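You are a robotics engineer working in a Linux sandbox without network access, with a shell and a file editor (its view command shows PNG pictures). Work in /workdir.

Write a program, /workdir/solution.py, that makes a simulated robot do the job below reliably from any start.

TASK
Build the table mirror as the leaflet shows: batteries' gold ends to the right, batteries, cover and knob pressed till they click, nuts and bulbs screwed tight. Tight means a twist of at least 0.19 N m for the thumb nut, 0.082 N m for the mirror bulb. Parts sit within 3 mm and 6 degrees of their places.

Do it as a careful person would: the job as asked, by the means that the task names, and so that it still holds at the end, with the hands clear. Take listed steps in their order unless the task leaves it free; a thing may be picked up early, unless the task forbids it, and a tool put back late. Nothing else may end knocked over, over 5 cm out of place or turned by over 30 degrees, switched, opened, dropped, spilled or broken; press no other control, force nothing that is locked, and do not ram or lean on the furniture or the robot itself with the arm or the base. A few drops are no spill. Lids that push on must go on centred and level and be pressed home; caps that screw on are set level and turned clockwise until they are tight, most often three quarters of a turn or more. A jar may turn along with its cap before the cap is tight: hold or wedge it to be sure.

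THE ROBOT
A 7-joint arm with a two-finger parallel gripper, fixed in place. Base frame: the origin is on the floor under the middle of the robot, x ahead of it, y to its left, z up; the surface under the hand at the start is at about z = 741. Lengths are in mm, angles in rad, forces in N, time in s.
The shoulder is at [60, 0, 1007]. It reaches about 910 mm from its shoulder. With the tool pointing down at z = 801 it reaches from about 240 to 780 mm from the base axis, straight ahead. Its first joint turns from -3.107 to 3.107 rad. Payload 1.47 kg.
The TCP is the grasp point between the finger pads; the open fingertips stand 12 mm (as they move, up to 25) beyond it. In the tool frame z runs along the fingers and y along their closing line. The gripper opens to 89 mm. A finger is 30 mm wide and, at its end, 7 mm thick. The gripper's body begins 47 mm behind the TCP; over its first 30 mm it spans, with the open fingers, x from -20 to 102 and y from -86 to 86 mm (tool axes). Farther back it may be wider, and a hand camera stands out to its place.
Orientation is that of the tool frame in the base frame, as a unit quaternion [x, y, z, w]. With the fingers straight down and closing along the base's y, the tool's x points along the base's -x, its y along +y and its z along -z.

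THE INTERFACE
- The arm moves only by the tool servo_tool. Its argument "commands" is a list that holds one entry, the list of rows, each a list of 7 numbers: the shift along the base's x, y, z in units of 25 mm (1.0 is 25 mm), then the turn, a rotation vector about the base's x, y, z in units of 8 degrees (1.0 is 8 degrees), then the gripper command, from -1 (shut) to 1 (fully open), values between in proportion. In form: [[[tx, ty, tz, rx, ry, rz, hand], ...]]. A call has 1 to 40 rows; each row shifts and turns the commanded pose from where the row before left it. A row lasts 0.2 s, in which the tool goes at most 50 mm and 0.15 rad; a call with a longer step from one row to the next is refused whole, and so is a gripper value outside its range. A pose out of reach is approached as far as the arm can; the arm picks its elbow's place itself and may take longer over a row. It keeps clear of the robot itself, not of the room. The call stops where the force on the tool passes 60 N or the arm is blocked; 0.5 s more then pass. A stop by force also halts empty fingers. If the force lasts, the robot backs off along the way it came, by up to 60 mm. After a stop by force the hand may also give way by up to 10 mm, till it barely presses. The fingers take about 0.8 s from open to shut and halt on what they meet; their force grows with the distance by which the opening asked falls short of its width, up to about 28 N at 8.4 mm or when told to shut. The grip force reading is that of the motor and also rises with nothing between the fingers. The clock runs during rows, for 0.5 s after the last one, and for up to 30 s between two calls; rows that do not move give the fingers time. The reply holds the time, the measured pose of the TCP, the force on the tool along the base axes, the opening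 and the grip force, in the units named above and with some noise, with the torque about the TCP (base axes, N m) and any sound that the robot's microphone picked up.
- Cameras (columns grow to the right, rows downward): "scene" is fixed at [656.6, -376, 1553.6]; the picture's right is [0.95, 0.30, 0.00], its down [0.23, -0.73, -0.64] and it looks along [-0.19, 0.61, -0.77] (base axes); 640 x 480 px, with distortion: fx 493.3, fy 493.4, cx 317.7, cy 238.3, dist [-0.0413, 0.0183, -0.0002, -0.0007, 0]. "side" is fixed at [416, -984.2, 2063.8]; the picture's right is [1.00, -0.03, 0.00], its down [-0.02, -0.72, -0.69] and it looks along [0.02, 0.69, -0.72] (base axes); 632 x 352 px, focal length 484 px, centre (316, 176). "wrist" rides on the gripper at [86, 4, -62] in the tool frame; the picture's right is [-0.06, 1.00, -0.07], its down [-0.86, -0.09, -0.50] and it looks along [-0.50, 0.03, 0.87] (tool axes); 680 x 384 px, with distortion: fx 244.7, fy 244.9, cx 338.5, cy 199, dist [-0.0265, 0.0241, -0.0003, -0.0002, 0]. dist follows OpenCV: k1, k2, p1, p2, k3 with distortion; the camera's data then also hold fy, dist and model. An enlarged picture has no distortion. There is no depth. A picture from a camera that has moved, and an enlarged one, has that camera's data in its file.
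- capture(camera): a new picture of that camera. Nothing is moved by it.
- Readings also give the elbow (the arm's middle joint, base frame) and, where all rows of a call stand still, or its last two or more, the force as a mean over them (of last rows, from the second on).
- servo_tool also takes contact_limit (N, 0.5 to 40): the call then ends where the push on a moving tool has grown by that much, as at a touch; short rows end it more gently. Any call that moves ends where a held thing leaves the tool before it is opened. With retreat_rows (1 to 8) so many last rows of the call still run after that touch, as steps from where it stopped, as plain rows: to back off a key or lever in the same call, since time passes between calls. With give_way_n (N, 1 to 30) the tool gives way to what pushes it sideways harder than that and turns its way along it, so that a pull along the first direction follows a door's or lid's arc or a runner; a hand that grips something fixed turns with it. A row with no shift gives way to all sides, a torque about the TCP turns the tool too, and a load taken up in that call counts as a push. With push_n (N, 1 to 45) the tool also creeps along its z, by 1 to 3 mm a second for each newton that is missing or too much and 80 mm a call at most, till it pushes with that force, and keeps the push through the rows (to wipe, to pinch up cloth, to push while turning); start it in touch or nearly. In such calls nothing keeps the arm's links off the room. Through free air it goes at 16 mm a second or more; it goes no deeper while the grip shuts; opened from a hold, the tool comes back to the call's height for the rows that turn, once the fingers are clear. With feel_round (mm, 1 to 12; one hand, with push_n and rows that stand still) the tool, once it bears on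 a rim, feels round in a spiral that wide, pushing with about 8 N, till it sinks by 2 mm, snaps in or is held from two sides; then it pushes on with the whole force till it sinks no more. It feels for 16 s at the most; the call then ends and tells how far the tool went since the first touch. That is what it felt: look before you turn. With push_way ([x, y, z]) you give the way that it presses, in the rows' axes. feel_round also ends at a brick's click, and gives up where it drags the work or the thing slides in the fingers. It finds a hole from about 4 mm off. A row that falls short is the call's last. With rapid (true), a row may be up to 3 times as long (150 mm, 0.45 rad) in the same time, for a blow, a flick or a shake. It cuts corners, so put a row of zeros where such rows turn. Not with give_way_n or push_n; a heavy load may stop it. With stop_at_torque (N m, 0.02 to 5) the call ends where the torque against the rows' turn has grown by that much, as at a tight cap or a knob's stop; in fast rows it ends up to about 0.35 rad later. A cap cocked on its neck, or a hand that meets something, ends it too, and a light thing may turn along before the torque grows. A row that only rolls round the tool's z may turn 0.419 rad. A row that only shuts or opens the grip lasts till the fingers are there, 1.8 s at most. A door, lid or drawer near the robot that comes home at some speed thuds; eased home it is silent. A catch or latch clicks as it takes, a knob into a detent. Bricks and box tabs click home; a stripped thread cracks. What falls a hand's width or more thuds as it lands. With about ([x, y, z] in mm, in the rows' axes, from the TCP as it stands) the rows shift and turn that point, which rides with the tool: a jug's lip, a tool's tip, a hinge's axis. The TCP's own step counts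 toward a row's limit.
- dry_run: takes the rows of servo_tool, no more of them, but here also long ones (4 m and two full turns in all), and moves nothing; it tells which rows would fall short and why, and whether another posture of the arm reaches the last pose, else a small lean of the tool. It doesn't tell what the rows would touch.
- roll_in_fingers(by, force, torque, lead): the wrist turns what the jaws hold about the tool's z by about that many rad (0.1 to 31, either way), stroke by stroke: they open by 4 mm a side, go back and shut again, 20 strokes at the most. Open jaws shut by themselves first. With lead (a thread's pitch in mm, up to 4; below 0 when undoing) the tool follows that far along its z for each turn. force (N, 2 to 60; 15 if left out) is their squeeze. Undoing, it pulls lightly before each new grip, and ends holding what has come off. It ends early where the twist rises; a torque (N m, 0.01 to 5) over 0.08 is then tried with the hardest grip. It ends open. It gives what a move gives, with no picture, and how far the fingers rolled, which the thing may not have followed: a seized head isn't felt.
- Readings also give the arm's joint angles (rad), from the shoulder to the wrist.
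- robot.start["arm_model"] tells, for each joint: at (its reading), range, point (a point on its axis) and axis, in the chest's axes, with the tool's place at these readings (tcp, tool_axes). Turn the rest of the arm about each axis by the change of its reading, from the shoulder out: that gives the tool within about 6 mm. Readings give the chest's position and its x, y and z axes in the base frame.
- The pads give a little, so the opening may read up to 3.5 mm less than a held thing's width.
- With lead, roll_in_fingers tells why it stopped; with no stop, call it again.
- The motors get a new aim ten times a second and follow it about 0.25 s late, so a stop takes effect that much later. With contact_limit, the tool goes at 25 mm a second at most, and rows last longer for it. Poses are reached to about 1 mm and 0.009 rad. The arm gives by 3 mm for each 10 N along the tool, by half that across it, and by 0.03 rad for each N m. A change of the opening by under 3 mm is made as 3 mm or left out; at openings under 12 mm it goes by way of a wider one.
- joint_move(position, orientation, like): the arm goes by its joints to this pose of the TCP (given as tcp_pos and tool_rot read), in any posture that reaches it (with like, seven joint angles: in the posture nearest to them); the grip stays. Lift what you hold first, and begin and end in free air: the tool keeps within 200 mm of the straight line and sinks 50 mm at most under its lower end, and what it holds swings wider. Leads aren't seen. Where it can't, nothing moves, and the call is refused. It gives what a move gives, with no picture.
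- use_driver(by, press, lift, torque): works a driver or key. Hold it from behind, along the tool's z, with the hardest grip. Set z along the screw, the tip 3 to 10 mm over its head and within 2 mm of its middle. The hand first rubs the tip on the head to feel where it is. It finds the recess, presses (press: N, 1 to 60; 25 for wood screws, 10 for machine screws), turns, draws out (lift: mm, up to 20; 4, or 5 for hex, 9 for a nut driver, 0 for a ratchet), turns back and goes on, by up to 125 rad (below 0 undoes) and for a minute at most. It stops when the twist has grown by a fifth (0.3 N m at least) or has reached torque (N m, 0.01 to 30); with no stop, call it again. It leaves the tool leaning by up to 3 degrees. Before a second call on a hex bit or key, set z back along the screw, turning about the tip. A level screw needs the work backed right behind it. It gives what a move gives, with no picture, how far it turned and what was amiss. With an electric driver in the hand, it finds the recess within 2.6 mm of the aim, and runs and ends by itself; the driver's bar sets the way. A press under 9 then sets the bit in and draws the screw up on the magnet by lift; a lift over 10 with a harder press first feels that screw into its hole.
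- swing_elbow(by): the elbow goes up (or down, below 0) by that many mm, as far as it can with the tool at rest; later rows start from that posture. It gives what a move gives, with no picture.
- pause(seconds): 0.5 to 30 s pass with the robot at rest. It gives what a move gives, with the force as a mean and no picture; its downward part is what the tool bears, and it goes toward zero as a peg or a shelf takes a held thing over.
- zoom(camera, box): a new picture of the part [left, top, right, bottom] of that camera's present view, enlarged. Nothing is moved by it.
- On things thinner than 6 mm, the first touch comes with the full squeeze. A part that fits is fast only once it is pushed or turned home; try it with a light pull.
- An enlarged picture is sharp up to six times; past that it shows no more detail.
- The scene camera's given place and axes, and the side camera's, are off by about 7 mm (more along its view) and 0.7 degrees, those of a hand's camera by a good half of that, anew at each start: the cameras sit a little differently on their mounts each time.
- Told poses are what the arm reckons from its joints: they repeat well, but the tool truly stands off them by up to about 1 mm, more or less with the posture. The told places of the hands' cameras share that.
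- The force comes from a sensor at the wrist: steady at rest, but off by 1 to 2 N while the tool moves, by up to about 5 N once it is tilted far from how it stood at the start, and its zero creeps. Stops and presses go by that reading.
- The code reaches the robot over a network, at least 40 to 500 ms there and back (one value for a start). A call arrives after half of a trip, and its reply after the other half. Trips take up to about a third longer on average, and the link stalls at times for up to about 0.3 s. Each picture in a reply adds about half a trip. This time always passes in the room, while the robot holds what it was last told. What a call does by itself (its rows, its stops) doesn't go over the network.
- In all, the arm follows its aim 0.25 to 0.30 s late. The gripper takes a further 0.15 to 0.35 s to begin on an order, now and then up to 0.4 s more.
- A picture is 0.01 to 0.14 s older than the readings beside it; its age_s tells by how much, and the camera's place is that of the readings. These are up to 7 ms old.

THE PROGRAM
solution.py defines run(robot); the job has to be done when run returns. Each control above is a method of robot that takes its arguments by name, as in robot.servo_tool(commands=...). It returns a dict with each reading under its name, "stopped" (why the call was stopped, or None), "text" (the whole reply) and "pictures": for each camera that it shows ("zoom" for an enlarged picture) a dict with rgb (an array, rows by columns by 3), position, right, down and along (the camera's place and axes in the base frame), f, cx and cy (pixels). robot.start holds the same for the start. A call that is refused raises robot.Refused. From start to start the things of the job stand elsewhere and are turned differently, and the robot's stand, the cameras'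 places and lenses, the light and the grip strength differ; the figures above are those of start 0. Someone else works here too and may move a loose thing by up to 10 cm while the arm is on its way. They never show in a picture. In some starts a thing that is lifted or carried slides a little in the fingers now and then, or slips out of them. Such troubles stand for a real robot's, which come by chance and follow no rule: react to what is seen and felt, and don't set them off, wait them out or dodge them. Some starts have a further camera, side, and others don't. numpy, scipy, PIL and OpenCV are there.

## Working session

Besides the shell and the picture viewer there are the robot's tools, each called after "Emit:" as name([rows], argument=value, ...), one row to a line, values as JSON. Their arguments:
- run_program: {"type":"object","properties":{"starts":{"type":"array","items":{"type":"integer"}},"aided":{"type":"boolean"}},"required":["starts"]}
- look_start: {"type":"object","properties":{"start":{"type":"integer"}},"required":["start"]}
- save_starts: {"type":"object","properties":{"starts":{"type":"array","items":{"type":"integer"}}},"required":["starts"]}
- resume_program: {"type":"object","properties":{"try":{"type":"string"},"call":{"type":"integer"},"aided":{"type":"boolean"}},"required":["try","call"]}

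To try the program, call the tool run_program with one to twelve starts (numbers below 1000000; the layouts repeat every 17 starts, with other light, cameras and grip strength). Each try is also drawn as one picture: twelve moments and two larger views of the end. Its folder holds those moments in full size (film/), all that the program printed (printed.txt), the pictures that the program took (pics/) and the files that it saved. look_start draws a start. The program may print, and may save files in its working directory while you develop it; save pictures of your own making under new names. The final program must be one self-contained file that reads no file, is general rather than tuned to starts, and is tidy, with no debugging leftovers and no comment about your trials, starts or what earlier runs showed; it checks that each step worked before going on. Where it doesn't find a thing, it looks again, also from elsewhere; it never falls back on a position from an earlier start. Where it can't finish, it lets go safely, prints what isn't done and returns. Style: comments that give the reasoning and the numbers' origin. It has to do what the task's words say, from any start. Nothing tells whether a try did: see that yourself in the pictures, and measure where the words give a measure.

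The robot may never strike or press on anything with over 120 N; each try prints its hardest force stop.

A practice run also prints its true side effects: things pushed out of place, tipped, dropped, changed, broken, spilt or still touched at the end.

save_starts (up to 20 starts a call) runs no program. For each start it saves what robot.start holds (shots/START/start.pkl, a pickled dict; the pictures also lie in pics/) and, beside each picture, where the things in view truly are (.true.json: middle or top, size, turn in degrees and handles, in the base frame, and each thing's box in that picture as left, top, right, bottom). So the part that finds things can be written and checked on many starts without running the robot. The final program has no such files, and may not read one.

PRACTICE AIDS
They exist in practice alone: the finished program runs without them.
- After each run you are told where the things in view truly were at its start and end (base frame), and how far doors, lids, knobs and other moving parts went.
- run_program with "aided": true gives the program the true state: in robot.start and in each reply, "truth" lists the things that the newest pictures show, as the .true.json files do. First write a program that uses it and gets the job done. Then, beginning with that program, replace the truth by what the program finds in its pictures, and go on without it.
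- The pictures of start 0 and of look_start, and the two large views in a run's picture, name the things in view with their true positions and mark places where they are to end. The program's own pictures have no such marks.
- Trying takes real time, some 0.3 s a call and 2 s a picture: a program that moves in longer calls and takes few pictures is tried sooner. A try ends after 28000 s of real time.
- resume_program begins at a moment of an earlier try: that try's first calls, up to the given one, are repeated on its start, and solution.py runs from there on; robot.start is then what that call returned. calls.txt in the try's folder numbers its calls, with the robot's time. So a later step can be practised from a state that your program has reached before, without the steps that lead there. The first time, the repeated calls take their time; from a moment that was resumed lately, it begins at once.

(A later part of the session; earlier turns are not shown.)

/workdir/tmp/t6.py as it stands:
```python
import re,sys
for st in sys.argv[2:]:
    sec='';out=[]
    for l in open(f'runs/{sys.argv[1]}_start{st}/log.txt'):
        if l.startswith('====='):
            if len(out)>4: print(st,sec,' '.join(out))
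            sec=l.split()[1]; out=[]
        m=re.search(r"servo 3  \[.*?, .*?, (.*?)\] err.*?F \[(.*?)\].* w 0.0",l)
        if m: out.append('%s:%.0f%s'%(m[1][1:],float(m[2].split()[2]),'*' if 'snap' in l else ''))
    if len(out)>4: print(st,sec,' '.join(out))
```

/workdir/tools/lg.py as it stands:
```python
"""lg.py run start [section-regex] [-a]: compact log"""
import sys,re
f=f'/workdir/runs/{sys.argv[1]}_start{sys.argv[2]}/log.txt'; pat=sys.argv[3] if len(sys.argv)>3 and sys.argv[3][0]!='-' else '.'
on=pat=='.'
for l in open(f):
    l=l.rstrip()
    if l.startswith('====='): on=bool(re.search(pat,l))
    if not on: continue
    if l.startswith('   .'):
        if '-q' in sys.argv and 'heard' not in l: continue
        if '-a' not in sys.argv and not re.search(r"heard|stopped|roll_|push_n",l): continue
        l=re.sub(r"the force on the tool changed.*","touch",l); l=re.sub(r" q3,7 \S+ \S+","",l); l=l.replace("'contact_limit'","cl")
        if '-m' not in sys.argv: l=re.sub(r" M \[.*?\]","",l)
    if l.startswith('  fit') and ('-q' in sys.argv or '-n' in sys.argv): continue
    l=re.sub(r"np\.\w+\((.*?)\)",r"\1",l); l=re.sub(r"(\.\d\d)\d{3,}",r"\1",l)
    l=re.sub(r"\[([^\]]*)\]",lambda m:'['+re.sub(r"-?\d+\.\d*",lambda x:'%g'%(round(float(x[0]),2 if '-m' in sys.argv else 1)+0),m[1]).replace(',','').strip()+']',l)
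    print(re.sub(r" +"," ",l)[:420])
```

Emit:
run_program(starts=[3,10,11], aided=true)

```text
start 3: the program ran to its end; ended at 649 s after 485 calls; force stops 0; side effects: none; picture: runs/008_start3/film.png
truly, at the start (base frame, mm): table mirror base middle [424.0, -83.0, 841.0], turned -108.0 degrees; grooved pillar middle [504.0, 281.0, 815.0], turned -106.0 degrees; grooved pillar middle [448.0, 152.0, 815.0], turned -91.0 degrees; mirror pane middle [553.0, 183.0, 811.0], turned 74.0 degrees; light bar middle [395.0, 219.0, 771.0], turned 80.0 degrees; brush cup middle [259.0, -470.0, 776.0], turned 85.0 degrees; battery middle [311.0, -303.0, 755.0], turned -26.0 degrees; battery middle [267.0, -292.0, 759.0], turned 76.0 degrees; battery cover middle [260.0, -391.0, 755.0], turned 2.0 degrees; thumb nut middle [374.0, -277.0, 755.0], turned -118.0 degrees; thumb nut middle [369.0, -359.0, 755.0], turned 98.0 degrees; mirror bulb middle [417.0, -329.0, 782.0], turned 171.0 degrees; mirror bulb middle [399.0, -404.0, 782.0], turned -12.0 degrees; mirror bulb middle [380.0, -479.0, 782.0], turned 32.0 degrees; dimmer knob middle [332.0, -461.0, 756.0], turned 154.0 degrees; mirror frame tray middle [472.0, 207.0, 756.0], turned -106.0 degrees
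truly, at the end (base frame, mm): table mirror base middle [436.0, -96.0, 841.0], turned -115.0 degrees; grooved pillar middle [521.0, -24.0, 842.0], turned -115.0 degrees; grooved pillar middle [439.0, -169.0, 842.0], turned 72.0 degrees; mirror pane middle [450.0, -181.0, 843.0], turned -110.0 degrees; light bar middle [395.0, 219.0, 771.0], turned 80.0 degrees; brush cup middle [259.0, -470.0, 776.0], turned 85.0 degrees; battery middle [424.0, -91.0, 763.0], turned -116.0 degrees; battery middle [398.0, -79.0, 762.0], turned -116.0 degrees; battery cover middle [411.0, -85.0, 782.0], turned 65.0 degrees; thumb nut middle [467.0, 17.0, 787.0], turned 55.0 degrees; thumb nut middle [369.0, -359.0, 755.0], turned 98.0 degrees; mirror bulb middle [417.0, -329.0, 782.0], turned 171.0 degrees; mirror bulb middle [399.0, -404.0, 782.0], turned -12.0 degrees; mirror bulb middle [380.0, -479.0, 782.0], turned 32.0 degrees; dimmer knob middle [332.0, -461.0, 756.0], turned 154.0 degrees; mirror frame tray middle [472.0, 207.0, 756.0], turned -106.0 degrees
exception

start 10: the program ran to its end; ended at 454 s after 317 calls; force stops 0; side effects: the hand isn't clear of mirror base; picture: runs/008_start10/film.png
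truly, at the start (base frame, mm): table mirror base middle [500.0, -73.0, 824.0], turned -103.0 degrees; grooved pillar middle [425.0, 293.0, 799.0], turned -83.0 degrees; grooved pillar middle [407.0, 209.0, 799.0], turned -91.0 degrees; mirror pane middle [486.0, 261.0, 796.0], turned 93.0 degrees; light bar middle [355.0, 250.0, 757.0], turned 84.0 degrees; brush cup middle [375.0, -474.0, 762.0], turned -104.0 degrees; battery middle [390.0, -296.0, 742.0], turned -7.0 degrees; battery middle [337.0, -300.0, 746.0], turned 95.0 degrees; battery cover middle [361.0, -381.0, 742.0], turned 167.0 degrees; thumb nut middle [419.0, -267.0, 742.0], turned -160.0 degrees; thumb nut middle [442.0, -356.0, 742.0], turned 80.0 degrees; mirror bulb middle [483.0, -287.0, 768.0], turned -131.0 degrees; mirror bulb middle [526.0, -360.0, 776.0], turned -97.0 degrees; mirror bulb middle [535.0, -460.0, 776.0], turned -112.0 degrees; dimmer knob middle [433.0, -449.0, 744.0], turned -84.0 degrees; table mirror leaflet middle [782.0, -225.0, 863.0], turned -108.0 degrees
truly, at the end (base frame, mm): table mirror base middle [500.0, -73.0, 824.0], turned -103.0 degrees; grooved pillar middle [563.0, 11.0, 824.0], turned -102.0 degrees; grooved pillar middle [522.0, -176.0, 824.0], turned 77.0 degrees; mirror pane middle [543.0, -83.0, 826.0], turned 77.0 degrees; light bar middle [360.0, 250.0, 757.0], turned 88.0 degrees; brush cup middle [375.0, -474.0, 762.0], turned -104.0 degrees; battery middle [489.0, -70.0, 749.0], turned -103.0 degrees; battery middle [462.0, -64.0, 750.0], turned -103.0 degrees; battery cover middle [476.0, -67.0, 768.0], turned -103.0 degrees; thumb nut middle [563.0, 13.0, 917.0], turned -58.0 degrees; thumb nut middle [442.0, -356.0, 742.0], turned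 80.0 degrees; mirror bulb middle [483.0, -287.0, 768.0], turned -131.0 degrees; mirror bulb middle [526.0, -360.0, 776.0], turned -97.0 degrees; mirror bulb middle [535.0, -460.0, 776.0], turned -112.0 degrees; dimmer knob middle [433.0, -449.0, 744.0], turned -84.0 degrees; table mirror leaflet middle [782.0, -225.0, 863.0], turned -108.0 degrees
exception

start 11: the program ran to its end; ended at 796 s after 454 calls; force stops 0; side effects: none; picture: runs/008_start11/film.png
truly, at the start (base frame, mm): table mirror base middle [494.0, 230.0, 847.0], turned -52.0 degrees; grooved pillar middle [234.0, 475.0, 820.0], turned -54.0 degrees; grooved pillar middle [276.0, 377.0, 820.0], turned -71.0 degrees; mirror pane middle [305.0, 467.0, 817.0], turned 121.0 degrees; light bar middle [199.0, 396.0, 778.0], turned 109.0 degrees; brush cup middle [641.0, -175.0, 783.0], turned 25.0 degrees; battery middle [563.0, -26.0, 762.0], turned -133.0 degrees; battery middle [673.0, -83.0, 762.0], turned 131.0 degrees; battery cover middle [585.0, -110.0, 762.0], turned 43.0 degrees; thumb nut middle [726.0, -129.0, 762.0], turned 23.0 degrees; thumb nut middle [651.0, -14.0, 762.0], turned -143.0 degrees; mirror bulb middle [660.0, 128.0, 764.0], turned 43.0 degrees; mirror bulb middle [693.0, -9.0, 789.0], turned 65.0 degrees; mirror bulb middle [767.0, -103.0, 786.0], turned -43.0 degrees; dimmer knob middle [575.0, 39.0, 763.0], turned -71.0 degrees; mirror frame tray middle [234.0, 424.0, 763.0], turned -59.0 degrees
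truly, at the end (base frame, mm): table mirror base middle [495.0, 230.0, 847.0], turned -52.0 degrees; grooved pillar middle [469.0, 335.0, 847.0], turned -53.0 degrees; grooved pillar middle [590.0, 179.0, 847.0], turned 129.0 degrees; mirror pane middle [529.0, 256.0, 849.0], turned -52.0 degrees; light bar middle [199.0, 396.0, 778.0], turned 109.0 degrees; brush cup middle [641.0, -175.0, 783.0], turned 25.0 degrees; battery middle [485.0, 222.0, 769.0], turned -53.0 degrees; battery middle [466.0, 214.0, 773.0], turned -97.0 degrees; battery cover middle [473.0, 215.0, 793.0], turned 128.0 degrees; thumb nut middle [726.0, -129.0, 762.0], turned 23.0 degrees; thumb nut middle [592.0, 178.0, 944.0], turned -83.0 degrees; mirror bulb middle [660.0, 128.0, 764.0], turned 43.0 degrees; mirror bulb middle [693.0, -9.0, 789.0], turned 65.0 degrees; mirror bulb middle [767.0, -103.0, 786.0], turned -43.0 degrees; dimmer knob middle [575.0, 39.0, 763.0], turned -71.0 degrees; table mirror leaflet middle [844.0, 248.0, 882.0], turned -60.0 degrees
exception
```

```bash
cd /workdir; python3 tmp/t6.py 008 3 10 11; python3 tools/lg.py 008 10 -n | cut -c1-330 | grep -v "^ *File\|^ *[~^]" | head -75; for s in 3 11; do python3 tools/lg.py 008 $s -q | grep -v "^ *File\|^ *[~^]\|^plan (\|^poke\|snap" | cut -c1-100 | head -44 | tr '\n' ';' | sed 's/=====/\n/g'; done
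```

```text
3 battery 98.6:3 97.8:5 94.6:4* 94.4:5 31.6:-0
3 battery 95.0:-0 98.2:4 96.6:5 96.2:9 96.1:12 92.9:11* 92.9:12 27.4:-0
3 cover 14.6:4 14.5:9 14.4:14 14.4:19 14.3:24 14.1:29 13.1:32* 13.1:34 38.7:-0
10 battery 81.8:0 84.6:4 83.6:6 81.6:7 79.3:3* 79.3:6 15.7:-0
10 battery 80.4:0 84.7:4 84.2:6 80.5:5* 80.4:4 18.6:0
10 cover 99.7:5 99.6:9 99.5:13 99.5:18 99.4:22 99.4:26 99.1:31 98.6:34 98.1:38* 98.1:41 20.2:-0
11 battery 06.0:3 06.0:6 03.9:7 03.9:9 00.9:9* 00.9:9 35.6:0
11 battery 14.5:3 14.2:7 14.1:9 13.6:12 13.9:15 13.8:19 13.7:23 13.7:26 13.6:30 13.5:34 13.0:36 12.9:40 12.7:42 12.4:46 11.8:49 11.7:50 22.6:-0
start
 . 29.7 servo 30 {cl: 3} [534.5 -80.5 784.4] err [0.4 0.2 15] F [0.1 -0.1 0.2] w 0.0 20.6 stopped in row 18: touch
===== battery
plan (1.37, 59.39, 53.39)
in hand 0.98 [-1.2 -0.6 1.2] [0.1 -0.2 -0.9]
stopped at [-0.1 -12.2 32.9]
poke Stance(cost=0.03, which=0, opening=0)
 . 86.1 servo 20 {cl: 3} [488.6 -70.6 784.9] err [0.3 -0.2 18.4] F [-0.1 0.1 1] w 0.0 22.2 stopped in row 5: touch
 . 90.9 servo 3 [489.5 -70.9 779.3] err [1.2 -0.5 2.4] F [0.1 0.3 3.5] w 0.0 21.7 heard: snap
verify battery [-2.1 -11.6 16.1]
===== battery
plan (1.07, 59.39, 53.39)
in hand 0.98 [-1.1 -0.6 1] [0 -0.2 -0.4]
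stopped at [-0.2 -39.9 31.7]
poke Stance(cost=0.03, which=0, opening=0)
 . 143.3 servo 20 {cl: 3} [462.5 -64.4 784.9] err [0.2 -0.1 19.5] F [-0.6 0.2 0.8] w 0.0 20.8 stopped in row 3: touch
 . 146.9 servo 3 [463.1 -64.5 780.5] err [0.8 -0.2 1.6] F [-0.7 -0.7 4.6] w 0.0 20.5 heard: snap
verify battery [-3.1 -40 14.5]
===== cover
plan (0.01, 23.70, 17.70)
in hand 0.99 [0.7 -0.2 -0.1] [0.1 -0.6 0.1]
 . 181.2 servo 8 {cl: 5} [475.7 -66.2 790.9] err [0.2 0.3 4.8] F [-0.5 0 0.5] w 11.5 27.8 stopped in row 8: touch
stopped at [-0.4 -25.8 32.8]
poke Stance(cost=0.00, which=0, opening=0)
 . 191.6 servo 20 {cl: 3} [476.1 -67.1 799.7] err [0.4 0.1 11.4] F [-0.4 0.2 0.3] w 0.0 22.2 stopped in row 11: touch
 . 202.5 servo 3 [476.1 -66.9 798.1] err [0.4 0.3 16.4] F [-17.3 2.9 37.9] w 0.0 21.5 heard: snap
verify cover [0.1 -26 31.5]
===== pillar
plan (0.00, 31.50, 25.50)
in hand 0.97 [0.1 -0.1 4] [0 0.9 -0.3]
 . 239.3 servo 13 {cl: 5} [563.4 10.5 1027.9] err [0.2 0.5 18.8] F [-0.5 0.1 0.4] w 19.6 27.5 stopped in row 5: touch
 . 241.9 servo 14 {cl: 5} [563.5 10.4 1028.2] err [0.3 0.4 19.1] F [-0.5 0.3 0.1] w 19.6 27.9 stopped in row 5: touch
 . 244.5 servo 15 {cl: 5} [563.5 10.3 1027.9] err [-0.2 0.3 18.8] F [-0.4 0.3 0.2] w 19.6 28.0 stopped in row 5: touch
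 . 256.1 servo 32 {cl: 10} [563.1 10.7 885.5] err [0.3 0.3 2.9] F [-0.6 0.1 0.3] w 19.6 27.7 stopped in row 32: touch
stopped at [-100.3 44.1 30.9]
verify pillar [-99.7 44.2 30.6]
===== pillar
plan (0.08, 31.50, 25.50)
in hand 0.98 [-1.2 -0.3 0.7] [0.1 0.1 -0.1]
 . 296.2 servo 14 {cl: 5} [520.9 -176.4 1023.6] err [-0.4 0.8 18.9] F [-0.2 0.4 -0.2] w 19.6 27.7 stopped in row 5: touch
 . 298.8 servo 14 {cl: 5} [521.2 -176.4 1023.7] err [-0.1 0.8 19] F [-0.2 0.3 0] w 19.6 28.1 stopped in row 5: touch
 . 301.4 servo 14 {cl: 5} [521.9 -176.7 1023.5] err [0.1 0.5 18.8] F [-0.1 0.5 0.4] w 19.6 27.9 stopped in row 5: touch
 . 304.0 servo 14 {cl: 5} [520.5 -176.3 1023.4] err [-0.4 0.5 18.7] F [0 0.3 0.2] w 19.6 27.9 stopped in row 5: touch
 . 306.6 servo 14 {cl: 5} [521.3 -177 1023.5] err [0 0.8 18.8] F [0.1 1.2 0.4] w 19.6 27.7 stopped in row 5: touch
 . 309.1 servo 14 {cl: 5} [521.2 -176.7 1023.4] err [-0.5 -0.1 18.7] F [-0.1 0.5 0] w 19.6 27.8 stopped in row 5: touch
 . 311.7 servo 14 {cl: 5} [520.4 -176.4 1023.7] err [-0.1 0.9 19] F [-0.1 0.8 0.2] w 19.6 27.7 stopped in row 5: touch
 . 314.3 servo 14 {cl: 5} [521.8 -176.8 1023.4] err [-0.2 0.8 18.7] F [-0.4 0.8 -0.3] w 19.6 27.8 stopped in row 5: touch
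stopped at [99.2 44.4 30.6]
verify pillar [100.3 44.6 30.2]
===== pane
plan (0.00, 15.90, 9.90)
in hand 0.93 [0.1 -0.1 8.9] [0 0.4 -0.1]
stopped at [-0.1 44.6 31.6]
verify pane [-0.1 44.6 32]
===== bar
plan (0.05, 43.20, 37.20)
 . 390.2 servo 6 [354.5 249.4 795.1] err [-0.1 0.1 0.6] F [-0.2 0 1.2] w 0.0 21.8 stopped in row 6: the held thing left the tool; the commanded pose is now the measured one
SETBACK stopped in row 6: the held thing left the tool; the commanded pose is now the measured one
===== nut
plan (0.19, 38.13, 32.13)
in hand 0.98 [-1.4 -0.2 0.9] [0 -0.5 -0.1]
 . 422.5 servo 16 {cl: 5} [559.6 11.3 943.9] err [-0.2 0.1 16.2] F [0 0 -0.6] w 25.5 28.0 stopped in row 8: touch
stopped at [-100 43.6 190.6]
pushed [-99.9 43.6 189.3]
 . 453.7 roll_ {'by': 6.28, 'force': 20, 'torque': 0.24, 'lead': 1.25} [563.6 13.1 941.6] err [3.8 1.9 -0.8] F [-0.1 0.2 -0.1] w 38.9 0.0 fingers rolled: 6.283 | strokes: 4
Traceback (most recent call last):
AttributeError: 'Arm' object has no attribute 'lose_aim'

start;
 battery;in hand 0.94 [-1.3 -0.6 1.2] [-0.1 -0.3 -0.4];stopped at [-0.1 -11.8 31.8];verify battery [-2 -12.3 15.7];
 battery;in hand 0.94 [-0.8 -0.6 0.4] [0.2 -0.2 -1.3];stopped at [0.1 -39.5 32.5];verify battery [-1.7 -40 18.1];
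 cover;in hand 0.99 [0.5 -0.2 0.3] [0.2 -0.4 0.3];stopped at [0.4 -25.4 32.5];verify cover [-0.1 -25.9 31.7];
 pillar;in hand 0.98 [0 -0.1 0.9] [0 0.2 -0.1];stopped at [-100 44.5 30.6];verify pillar [-99.9 44.5 31.2];
 pillar;in hand 0.81 [-0.3 -0.3 19.2] [0 1.8 0.1];SETBACK the pillar does not go down into its place;
 pane;in hand 0.80 [-0.4 -0.1 1.5] [-0.1 -0.2 0.3];SETBACK the pane does not go down into its place;
 bar;plan None;
 nut;in hand 0.99 [0.2 -0.2 0.2] [0 0.1 -0.1];stopped at [-100.1 44.2 174.7];pushed [-100.1 44 173.7]; . 644.4 servo 1 [502.8 5.4 951.4] err [0 0.1 1.2] F [-0.1 -0.1 -1.1] w 34.0 0.2 heard: thud;verify nut [-97.9 44.5 173.6];Traceback (most recent call last):; try: run2(robot); st=best_stance(B,poses,28*s,B.obstacles(t),20); arm.jaws(st.opening); B.travel(raised(poses[st.whic; self.opening = float(opening, 0, OPEN); return _wrapfunc(a, 'clip', a_min, a_max, out=out, **kwargs); return _wrapit(obj, method, *args, **kwds); result = getattr(arr, method)(*args, **kwds); return um.clip(a, min, max, out=out, **kwargs);TypeError: '>=' not supported between instances of 'NoneType' and 'int';;start;
 battery;in hand 0.94 [-1.7 -0.6 0.9] [0.1 -0.3 -0.7];stopped at [0.2 -11.6 32.3];verify battery [-1.7 -11.9 15];
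 battery;in hand 0.94 [-3.9 -0.3 3] [0 -0.6 0];stopped at [-0.2 -40 34.6];verify battery [2.4 -40.3 25.7];
 cover;in hand 0.97 [0.4 -0.2 0.3] [0.1 -0.6 -0.1];SETBACK the cover does not go down into its place;
 pillar;in hand 0.99 [-2 -0.1 1.8] [-0.2 0.8 0];stopped at [-98.1 44.7 29.6];verify pillar [-98.6 44.6 29.2];
 pillar;in hand 0.98 [-1.3 -0.1 1.4] [-0.2 0.5 -0.1];stopped at [98.1 44.5 30.5];verify pillar [97.8 44.1 29.8];
 pane;in hand 0.94 [-0.5 -0.1 0.8] [0 0.2 0.1];SETBACK the pane does not go down into its place;
 bar;plan None;
 nut;plan None;
 nut;in hand 0.99 [-0.4 -0.1 0.7] [0 -0.2 0];stopped at [100.1 44 185.1];pushed [100 44.1 185.1];verify nut [99.8 44.2 185.3];Traceback (most recent call last):; try: run2(robot); st=best_stance(B,poses,28*s,B.obstacles(t),20); arm.jaws(st.opening); B.travel(raised(poses[st.whic; self.opening = float(opening, 0, OPEN); return _wrapfunc(a, 'clip', a_min, a_max, out=out, **kwargs); return _wrapit(obj, method, *args, **kwds); result = getattr(arr, method)(*args, **kwds); return um.clip(a, min, max, out=out, **kwargs);TypeError: '>=' not supported between instances of 'NoneType' and 'int';;
```

```bash
cd /workdir && ls runs/002_start0 runs/003_start0; wc runs/00[23]_start0/printed.txt; cut -c1-150 runs/003_start0/printed.txt | head -60; python3 tools/lg.py 008 11 'pane' | cut -c1-130 | head -16
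```

```text
runs/002_start0:
calls.txt
film
film.png
pics
printed.txt
solution.py

runs/003_start0:
calls.txt
film
film.png
pics
printed.txt
solution.py
   32   692  5528 runs/002_start0/printed.txt
   65   857  5914 runs/003_start0/printed.txt
   97  1549 11442 total
t: 1.6
tcp_pos: [429.4, 250.6, 1050.1]
tool_rot: [-0.259, 0.966, 0.001, 0.001]
ft_force: [0.0, 0.1, 0.0]
ft_torque: [-0.02, 0.0, 0.0]
width: 88.8
gripper_force: 0.1
joint angles: [0.723, -0.115, -0.12, 1.929, -0.014, 1.325, -3.058]
elbow: [77.9, 6.9, 1304.1]
joints allow a turn about the tool's z of: [6.109, 0.0]
chest position: [0.0, 0.1, 1007.1]
chest axes: [[1.0, 0.0, 0.0], [0.0, 1.0, 0.0], [0.0, 0.0, 1.0]]
dict_keys(['stopped', 'text', 't', 'tcp_pos', 'tool_rot', 'ft_force', 'ft_torque', 'width', 'gripper_force', 'joint angles', 'elbow', "joints allow a 
2.4 [429.7, 250.8, 1050.4] [-0.258, 0.966, 0.0, 0.001] [0.1, 0.0, 0.1] [0.0, 0.01, 0.0] 1.5556721687316895
3.2 [429.7, 250.8, 1050.4] [-0.258, 0.966, 0.0, 0.001] [0.1, -0.1, 0.0] [0.01, 0.01, 0.0] 2.0412840843200684
4.1 [429.7, 250.8, 1050.4] [-0.258, 0.966, 0.0, 0.001] [0.0, 0.0, 0.1] [-0.01, 0.0, 0.0] 2.494178295135498
4.9 [429.7, 250.8, 1050.4] [-0.258, 0.966, 0.0, 0.001] [0.1, 0.0, 0.1] [0.0, 0.01, 0.0] 2.980943202972412
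5.9 [429.7, 250.8, 1050.4] [-0.258, 0.966, 0.0, 0.001] [0.0, 0.0, 0.1] [0.0, -0.01, 0.0] 3.5379879474639893
6.7 [431.1, 249.7, 1050.3] [-0.258, 0.966, 0.0, 0.002] [0.0, 0.1, 0.1] [-0.03, -0.01, 0.0] 4.313481569290161
7.5 [430.9, 249.8, 1050.3] [-0.258, 0.966, 0.0, 0.002] [0.1, 0.1, 0.1] [-0.02, 0.01, 0.0] 4.846970081329346
8.3 [430.9, 249.8, 1050.3] [-0.258, 0.966, 0.0, 0.002] [0.1, 0.2, 0.1] [-0.03, 0.0, 0.0] 5.362581014633179
taken dict_keys(['stopped', 'text', 'taken', 'pictures']) {'position': array([ 355.4,  210.8, 1111.3]), 'right': array([-0.446 ,  0.892 ,  0.0743]), '
2.39 times; it has an f, cx and cy of its own (385, 680, 3) {'position': array([ 355.4,  210.8, 1111.3]), 'right': array([-0.446 ,  0.892 ,  0.0743]),
1.91 times; it has an f, cx and cy of its own (385, 680, 3) {'position': array([ 355.4,  210.8, 1111.3]), 'right': array([-0.446 ,  0.892 ,  0.0743]),
1.00 times; it has an f, cx and cy of its own (385, 680, 3) {'position': array([ 355.4,  210.8, 1111.3]), 'right': array([-0.446 ,  0.892 ,  0.0743]),
0.5 10.0 66.9 0.1 [430.9, 249.8, 1050.3] 7.696866512298584
0 11.6 44.0 0.0 [430.9, 249.8, 1050.3] 9.000030040740967
-0.5 13.1 22.1 0.1 [430.9, 249.8, 1050.3] 10.468497037887573
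-0.8 14.4 8.0 0.0 [430.9, 249.8, 1050.3] 11.684952020645142
-1 15.8 0.0 22.1 [431.0, 249.8, 1050.3] 13.075791835784912
1 17.7 88.8 0.0 [430.9, 249.8, 1050.3] 14.726333618164062
{'stopped': None, 'text': 'would fall short: row 1 (row 1: joint 1 at its end (1 is at the shoulder); short by 533.0 mm and 0.0 rad; no clear posture 
{'stopped': None, 'text': 'every row is in reach', 'every row is in reach': '', 'pictures': {}}
{'stopped': None, 'text': 'would fall short: row 1 (row 1: joint 1, 7 at its end (1 is at the shoulder); short by 2.0 mm and 1.815 rad; another postur
t: 22.4
tcp_pos: [430.0, 250.4, 1050.4]
tool_rot: [0.969, 0.248, 0.002, -0.001]
ft_force: [-0.2, -0.2, 0.2]
ft_torque: [0.04, -0.04, 0.0]
width: 88.8
gripper_force: 0.0
joint angles: [0.531, -0.113, 0.061, 1.929, 0.007, 1.325, 0.089]
elbow: [73.8, 11.9, 1304.0]
chest position: [0.0, 0.1, 1007.1]
chest axes: [[1.0, 0.0, 0.0], [0.0, 1.0, 0.0], [0.0, 0.0, 1.0]] 18.829713821411133
t: 33.0
tcp_pos: [430.0, 250.4, 1050.3]
tool_rot: [0.969, 0.248, 0.002, -0.001]
ft_force: [-0.2, -0.2, 0.2]
mean force: [-0.21, -0.27, 0.2]
ft_torque: [0.02, -0.03, 0.0]
width: 88.8
gripper_force: 0.1
joint angles: [0.531, -0.113, 0.061, 1.929, 0.007, 1.325, 0.087]
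elbow: [75.1, 12.1, 1304.0]
chest position: [0.0, 0.1, 1007.1]
chest axes: [[1.0, 0.0, 0.0], [0.0, 1.0, 0.0], [0.0, 0.0, 1.0]] 25.581358671188354
[300, 400, 1050] 35.0 [298.7, 400.6, 1050.4] [0.969, 0.248, 0.002, 0.0] [0.712, -0.051, 0.316, 1.855, 0.012, 1.332, 0.522] [0.1, -0.2, 0.0] 27.1559989
35.8 [298.9, 400.2, 1050.1] [0.969, 0.248, 0.002, -0.001] [0.1, -0.3, 0.3] [0.06, 0.01, 0.01] 27.694114208221436
[500, -200, 1050] 40.8 [499.2, -200.4, 1049.8] [0.969, 0.248, 0.001, -0.002] [0.276, 0.016, -0.71, 1.789, 0.014, 1.342, -0.941] [0.1, 0.1, 0.1] 30.807
===== pane
 fit 36 pane v66+2 r 4 share 0.85 at [305.2 466.6 818.6] moved [0.2 -0.4 0.8] turn [0 0 -0.2]
plan (0.04, 16.04, 10.04)
 fit 37 pane v68+1 r 2.5 share 0.93 at [305.8 466.2 818.6] moved [0.6 -0.3 0.1] turn [0 0 -0.1]
 fit 38 pane v66+3 r 1.5 share 0.86 at [305.6 466.6 819.5] moved [0.3 0.1 0.9] turn [0 0 -0.1]
 fit 39 pane v69+1 r 2.5 share 0.93 at [516.8 272.4 1024.2] moved [-0.3 0.4 1.6] turn [-0.2 -0.1 -0.1]
 fit 40 pane v69+1 r 2.5 share 0.95 at [516.9 272.5 1021.8] moved [-0.3 0.4 2.2] turn [-0.2 -0.1 -0.1]
in hand 0.94 [-0.5 -0.1 0.8] [0 0.2 0.1]
 fit 41 base v70+2 r 3 share 0.88 at [495 229.2 848.1] moved [0.5 -0.2 0] turn [0 0 0.1]
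 . 612.7 servo 34 {cl: 10} [532 256.1 910.2] err [1.4 0.3 8] F [0.9 1.3 0.6] w 4.1 25.5 stopped in row 34: touch
 . 616.7 servo 7 {cl: 5} [530.7 255.6 910.2] err [0.1 -0.2 8] F [1.2 1.4 0.1] w 4.1 26.1 stopped in row 4: touch
 . 620.0 servo 7 {cl: 5} [531.2 256 910.3] err [0.1 0.2 8.1] F [1.2 1.2 0.3] w 4.1 25.9 stopped in row 5: touch
 . 623.4 servo 7 {cl: 5} [530.8 256.3 910.1] err [0.6 0.1 7.9] F [1.1 1.1 1.2] w 4.1 25.7 stopped in row 5: touch
 . 626.7 servo 7 {cl: 5} [531.5 255.7 910.2] err [0.8 0.5 8] F [1.2 1.1 0.7] w 4.1 25.7 stopped in row 5: touch
 . 630.1 servo 7 {cl: 5} [531.5 257 910.1] err [0.5 0.6 7.9] F [1.2 1.1 0.5] w 4.1 26.1 stopped in row 5: touch
 . 633.7 servo 7 {cl: 5} [530.4 256.2 910.1] err [0.6 0.5 7.9] F [1.3 1.2 0.7] w 4.1 25.9 stopped in row 5: touch
```

```bash
cd /workdir && ls -la . src dev tools tmp runs && wc -l src/*.py dev/*.py tools/*.py
```

```text
.:
total 108
drwxr-xr-x 10 agent agent  4096 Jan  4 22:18 .
drwxr-xr-x 22 root  root   4096 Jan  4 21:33 ..
drwxr-xr-x  2 agent agent  4096 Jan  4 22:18 dev
drwxr-xr-x  2 agent agent  4096 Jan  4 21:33 pics
drwxr-xr-x 17 agent agent  4096 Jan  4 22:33 runs
drwxr-xr-x 29 agent agent  4096 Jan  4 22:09 shots
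-rw-r--r--  1 agent agent 62791 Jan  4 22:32 solution.py
drwxr-xr-x  2 agent agent  4096 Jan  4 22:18 src
drwxr-xr-x  3 agent agent  4096 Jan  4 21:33 start0
drwxr-xr-x  2 agent agent  4096 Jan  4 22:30 tmp
drwxr-xr-x  2 agent agent  4096 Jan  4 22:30 tools

dev:
total 20
drwxr-xr-x  2 agent agent 4096 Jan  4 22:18 .
drwxr-xr-x 10 agent agent 4096 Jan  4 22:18 ..
-rw-r--r--  1 agent agent 6533 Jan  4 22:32 exp1.py
-rw-r--r--  1 agent agent 2259 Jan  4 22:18 log.py

runs:
total 68
drwxr-xr-x 17 agent agent 4096 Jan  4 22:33 .
drwxr-xr-x 10 agent agent 4096 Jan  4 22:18 ..
drwxr-xr-x  4 agent agent 4096 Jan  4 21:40 002_start0
drwxr-xr-x  4 agent agent 4096 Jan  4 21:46 003_start0
drwxr-xr-x  4 agent agent 4096 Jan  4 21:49 004_start0
drwxr-xr-x  4 agent agent 4096 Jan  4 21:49 004_start1
drwxr-xr-x  4 agent agent 4096 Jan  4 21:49 004_start3
drwxr-xr-x  4 agent agent 4096 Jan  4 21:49 004_start6
drwxr-xr-x  4 agent agent 4096 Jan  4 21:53 005_start0
drwxr-xr-x  4 agent agent 4096 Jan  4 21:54 005_start1
drwxr-xr-x  4 agent agent 4096 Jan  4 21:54 005_start6
drwxr-xr-x  4 agent agent 4096 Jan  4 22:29 007_start10
drwxr-xr-x  4 agent agent 4096 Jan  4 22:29 007_start11
drwxr-xr-x  4 agent agent 4096 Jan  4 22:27 007_start3
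drwxr-xr-x  4 agent agent 4096 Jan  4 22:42 008_start10
drwxr-xr-x  4 agent agent 4096 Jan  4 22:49 008_start11
drwxr-xr-x  4 agent agent 4096 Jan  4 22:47 008_start3

src:
total 72
drwxr-xr-x  2 agent agent  4096 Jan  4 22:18 .
drwxr-xr-x 10 agent agent  4096 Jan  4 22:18 ..
-rw-r--r--  1 agent agent  5716 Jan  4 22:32 a_geometry.py
-rw-r--r--  1 agent agent 15341 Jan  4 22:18 b_vision.py
-rw-r--r--  1 agent agent  7445 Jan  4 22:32 c_shapes.py
-rw-r--r--  1 agent agent  7889 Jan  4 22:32 d_arm.py
-rw-r--r--  1 agent agent  5445 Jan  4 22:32 f_bench.py
-rw-r--r--  1 agent agent  5799 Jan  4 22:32 g_grasps.py
-rw-r--r--  1 agent agent  2642 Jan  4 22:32 h_survey.py
-rw-r--r--  1 agent agent  3702 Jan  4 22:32 i_handling.py

tmp:
total 8128
drwxr-xr-x  2 agent agent    4096 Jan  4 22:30 .
drwxr-xr-x 10 agent agent    4096 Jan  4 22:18 ..
-rw-r--r--  1 agent agent 2511135 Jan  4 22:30 a.png
-rw-r--r--  1 agent agent 2076409 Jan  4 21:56 b.png
-rw-r--r--  1 agent agent     362 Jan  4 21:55 cal0.pkl
-rw-r--r--  1 agent agent    1805 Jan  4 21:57 cal1.pkl
-rw-r--r--  1 agent agent 3685049 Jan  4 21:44 leaf.png
-rw-r--r--  1 agent agent    1087 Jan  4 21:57 t1.py
-rw-r--r--  1 agent agent    1940 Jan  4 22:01 t2.py
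-rw-r--r--  1 agent agent     721 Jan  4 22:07 t3.py
-rw-r--r--  1 agent agent    1348 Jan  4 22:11 t4.py
-rw-r--r--  1 agent agent    1578 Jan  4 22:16 t5.py
-rw-r--r--  1 agent agent     469 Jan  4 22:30 t6.py
-rw-r--r--  1 agent agent    1092 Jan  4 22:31 t7.py

tools:
total 56
drwxr-xr-x  2 agent agent 4096 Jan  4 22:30 .
drwxr-xr-x 10 agent agent 4096 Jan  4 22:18 ..
-rw-r--r--  1 agent agent 2113 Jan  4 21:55 ba0.py
-rw-r--r--  1 agent agent  450 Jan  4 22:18 build.py
-rw-r--r--  1 agent agent 1871 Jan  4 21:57 dev.py
-rw-r--r--  1 agent agent 2392 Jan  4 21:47 explib.py
-rw-r--r--  1 agent agent  987 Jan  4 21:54 ext.py
-rw-r--r--  1 agent agent  730 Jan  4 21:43 leaf.py
-rw-r--r--  1 agent agent 1066 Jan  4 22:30 lg.py
-rw-r--r--  1 agent agent  635 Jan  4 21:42 mont.py
-rw-r--r--  1 agent agent 1541 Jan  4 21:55 ortho.py
-rw-r--r--  1 agent agent 2713 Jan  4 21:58 refine.py
-rw-r--r--  1 agent agent  425 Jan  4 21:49 show.py
-rw-r--r--  1 agent agent 1430 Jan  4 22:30 vf.py
  165 src/a_geometry.py
  319 src/b_vision.py
  164 src/c_shapes.py
  157 src/d_arm.py
  103 src/f_bench.py
   98 src/g_grasps.py
   46 src/h_survey.py
   77 src/i_handling.py
   98 dev/exp1.py
   34 dev/log.py
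   34 tools/ba0.py
    7 tools/build.py
   34 tools/dev.py
   46 tools/explib.py
   15 tools/ext.py
   14 tools/leaf.py
   17 tools/lg.py
   12 tools/mont.py
   26 tools/ortho.py
   51 tools/refine.py
    9 tools/show.py
   25 tools/vf.py
 1551 total
```

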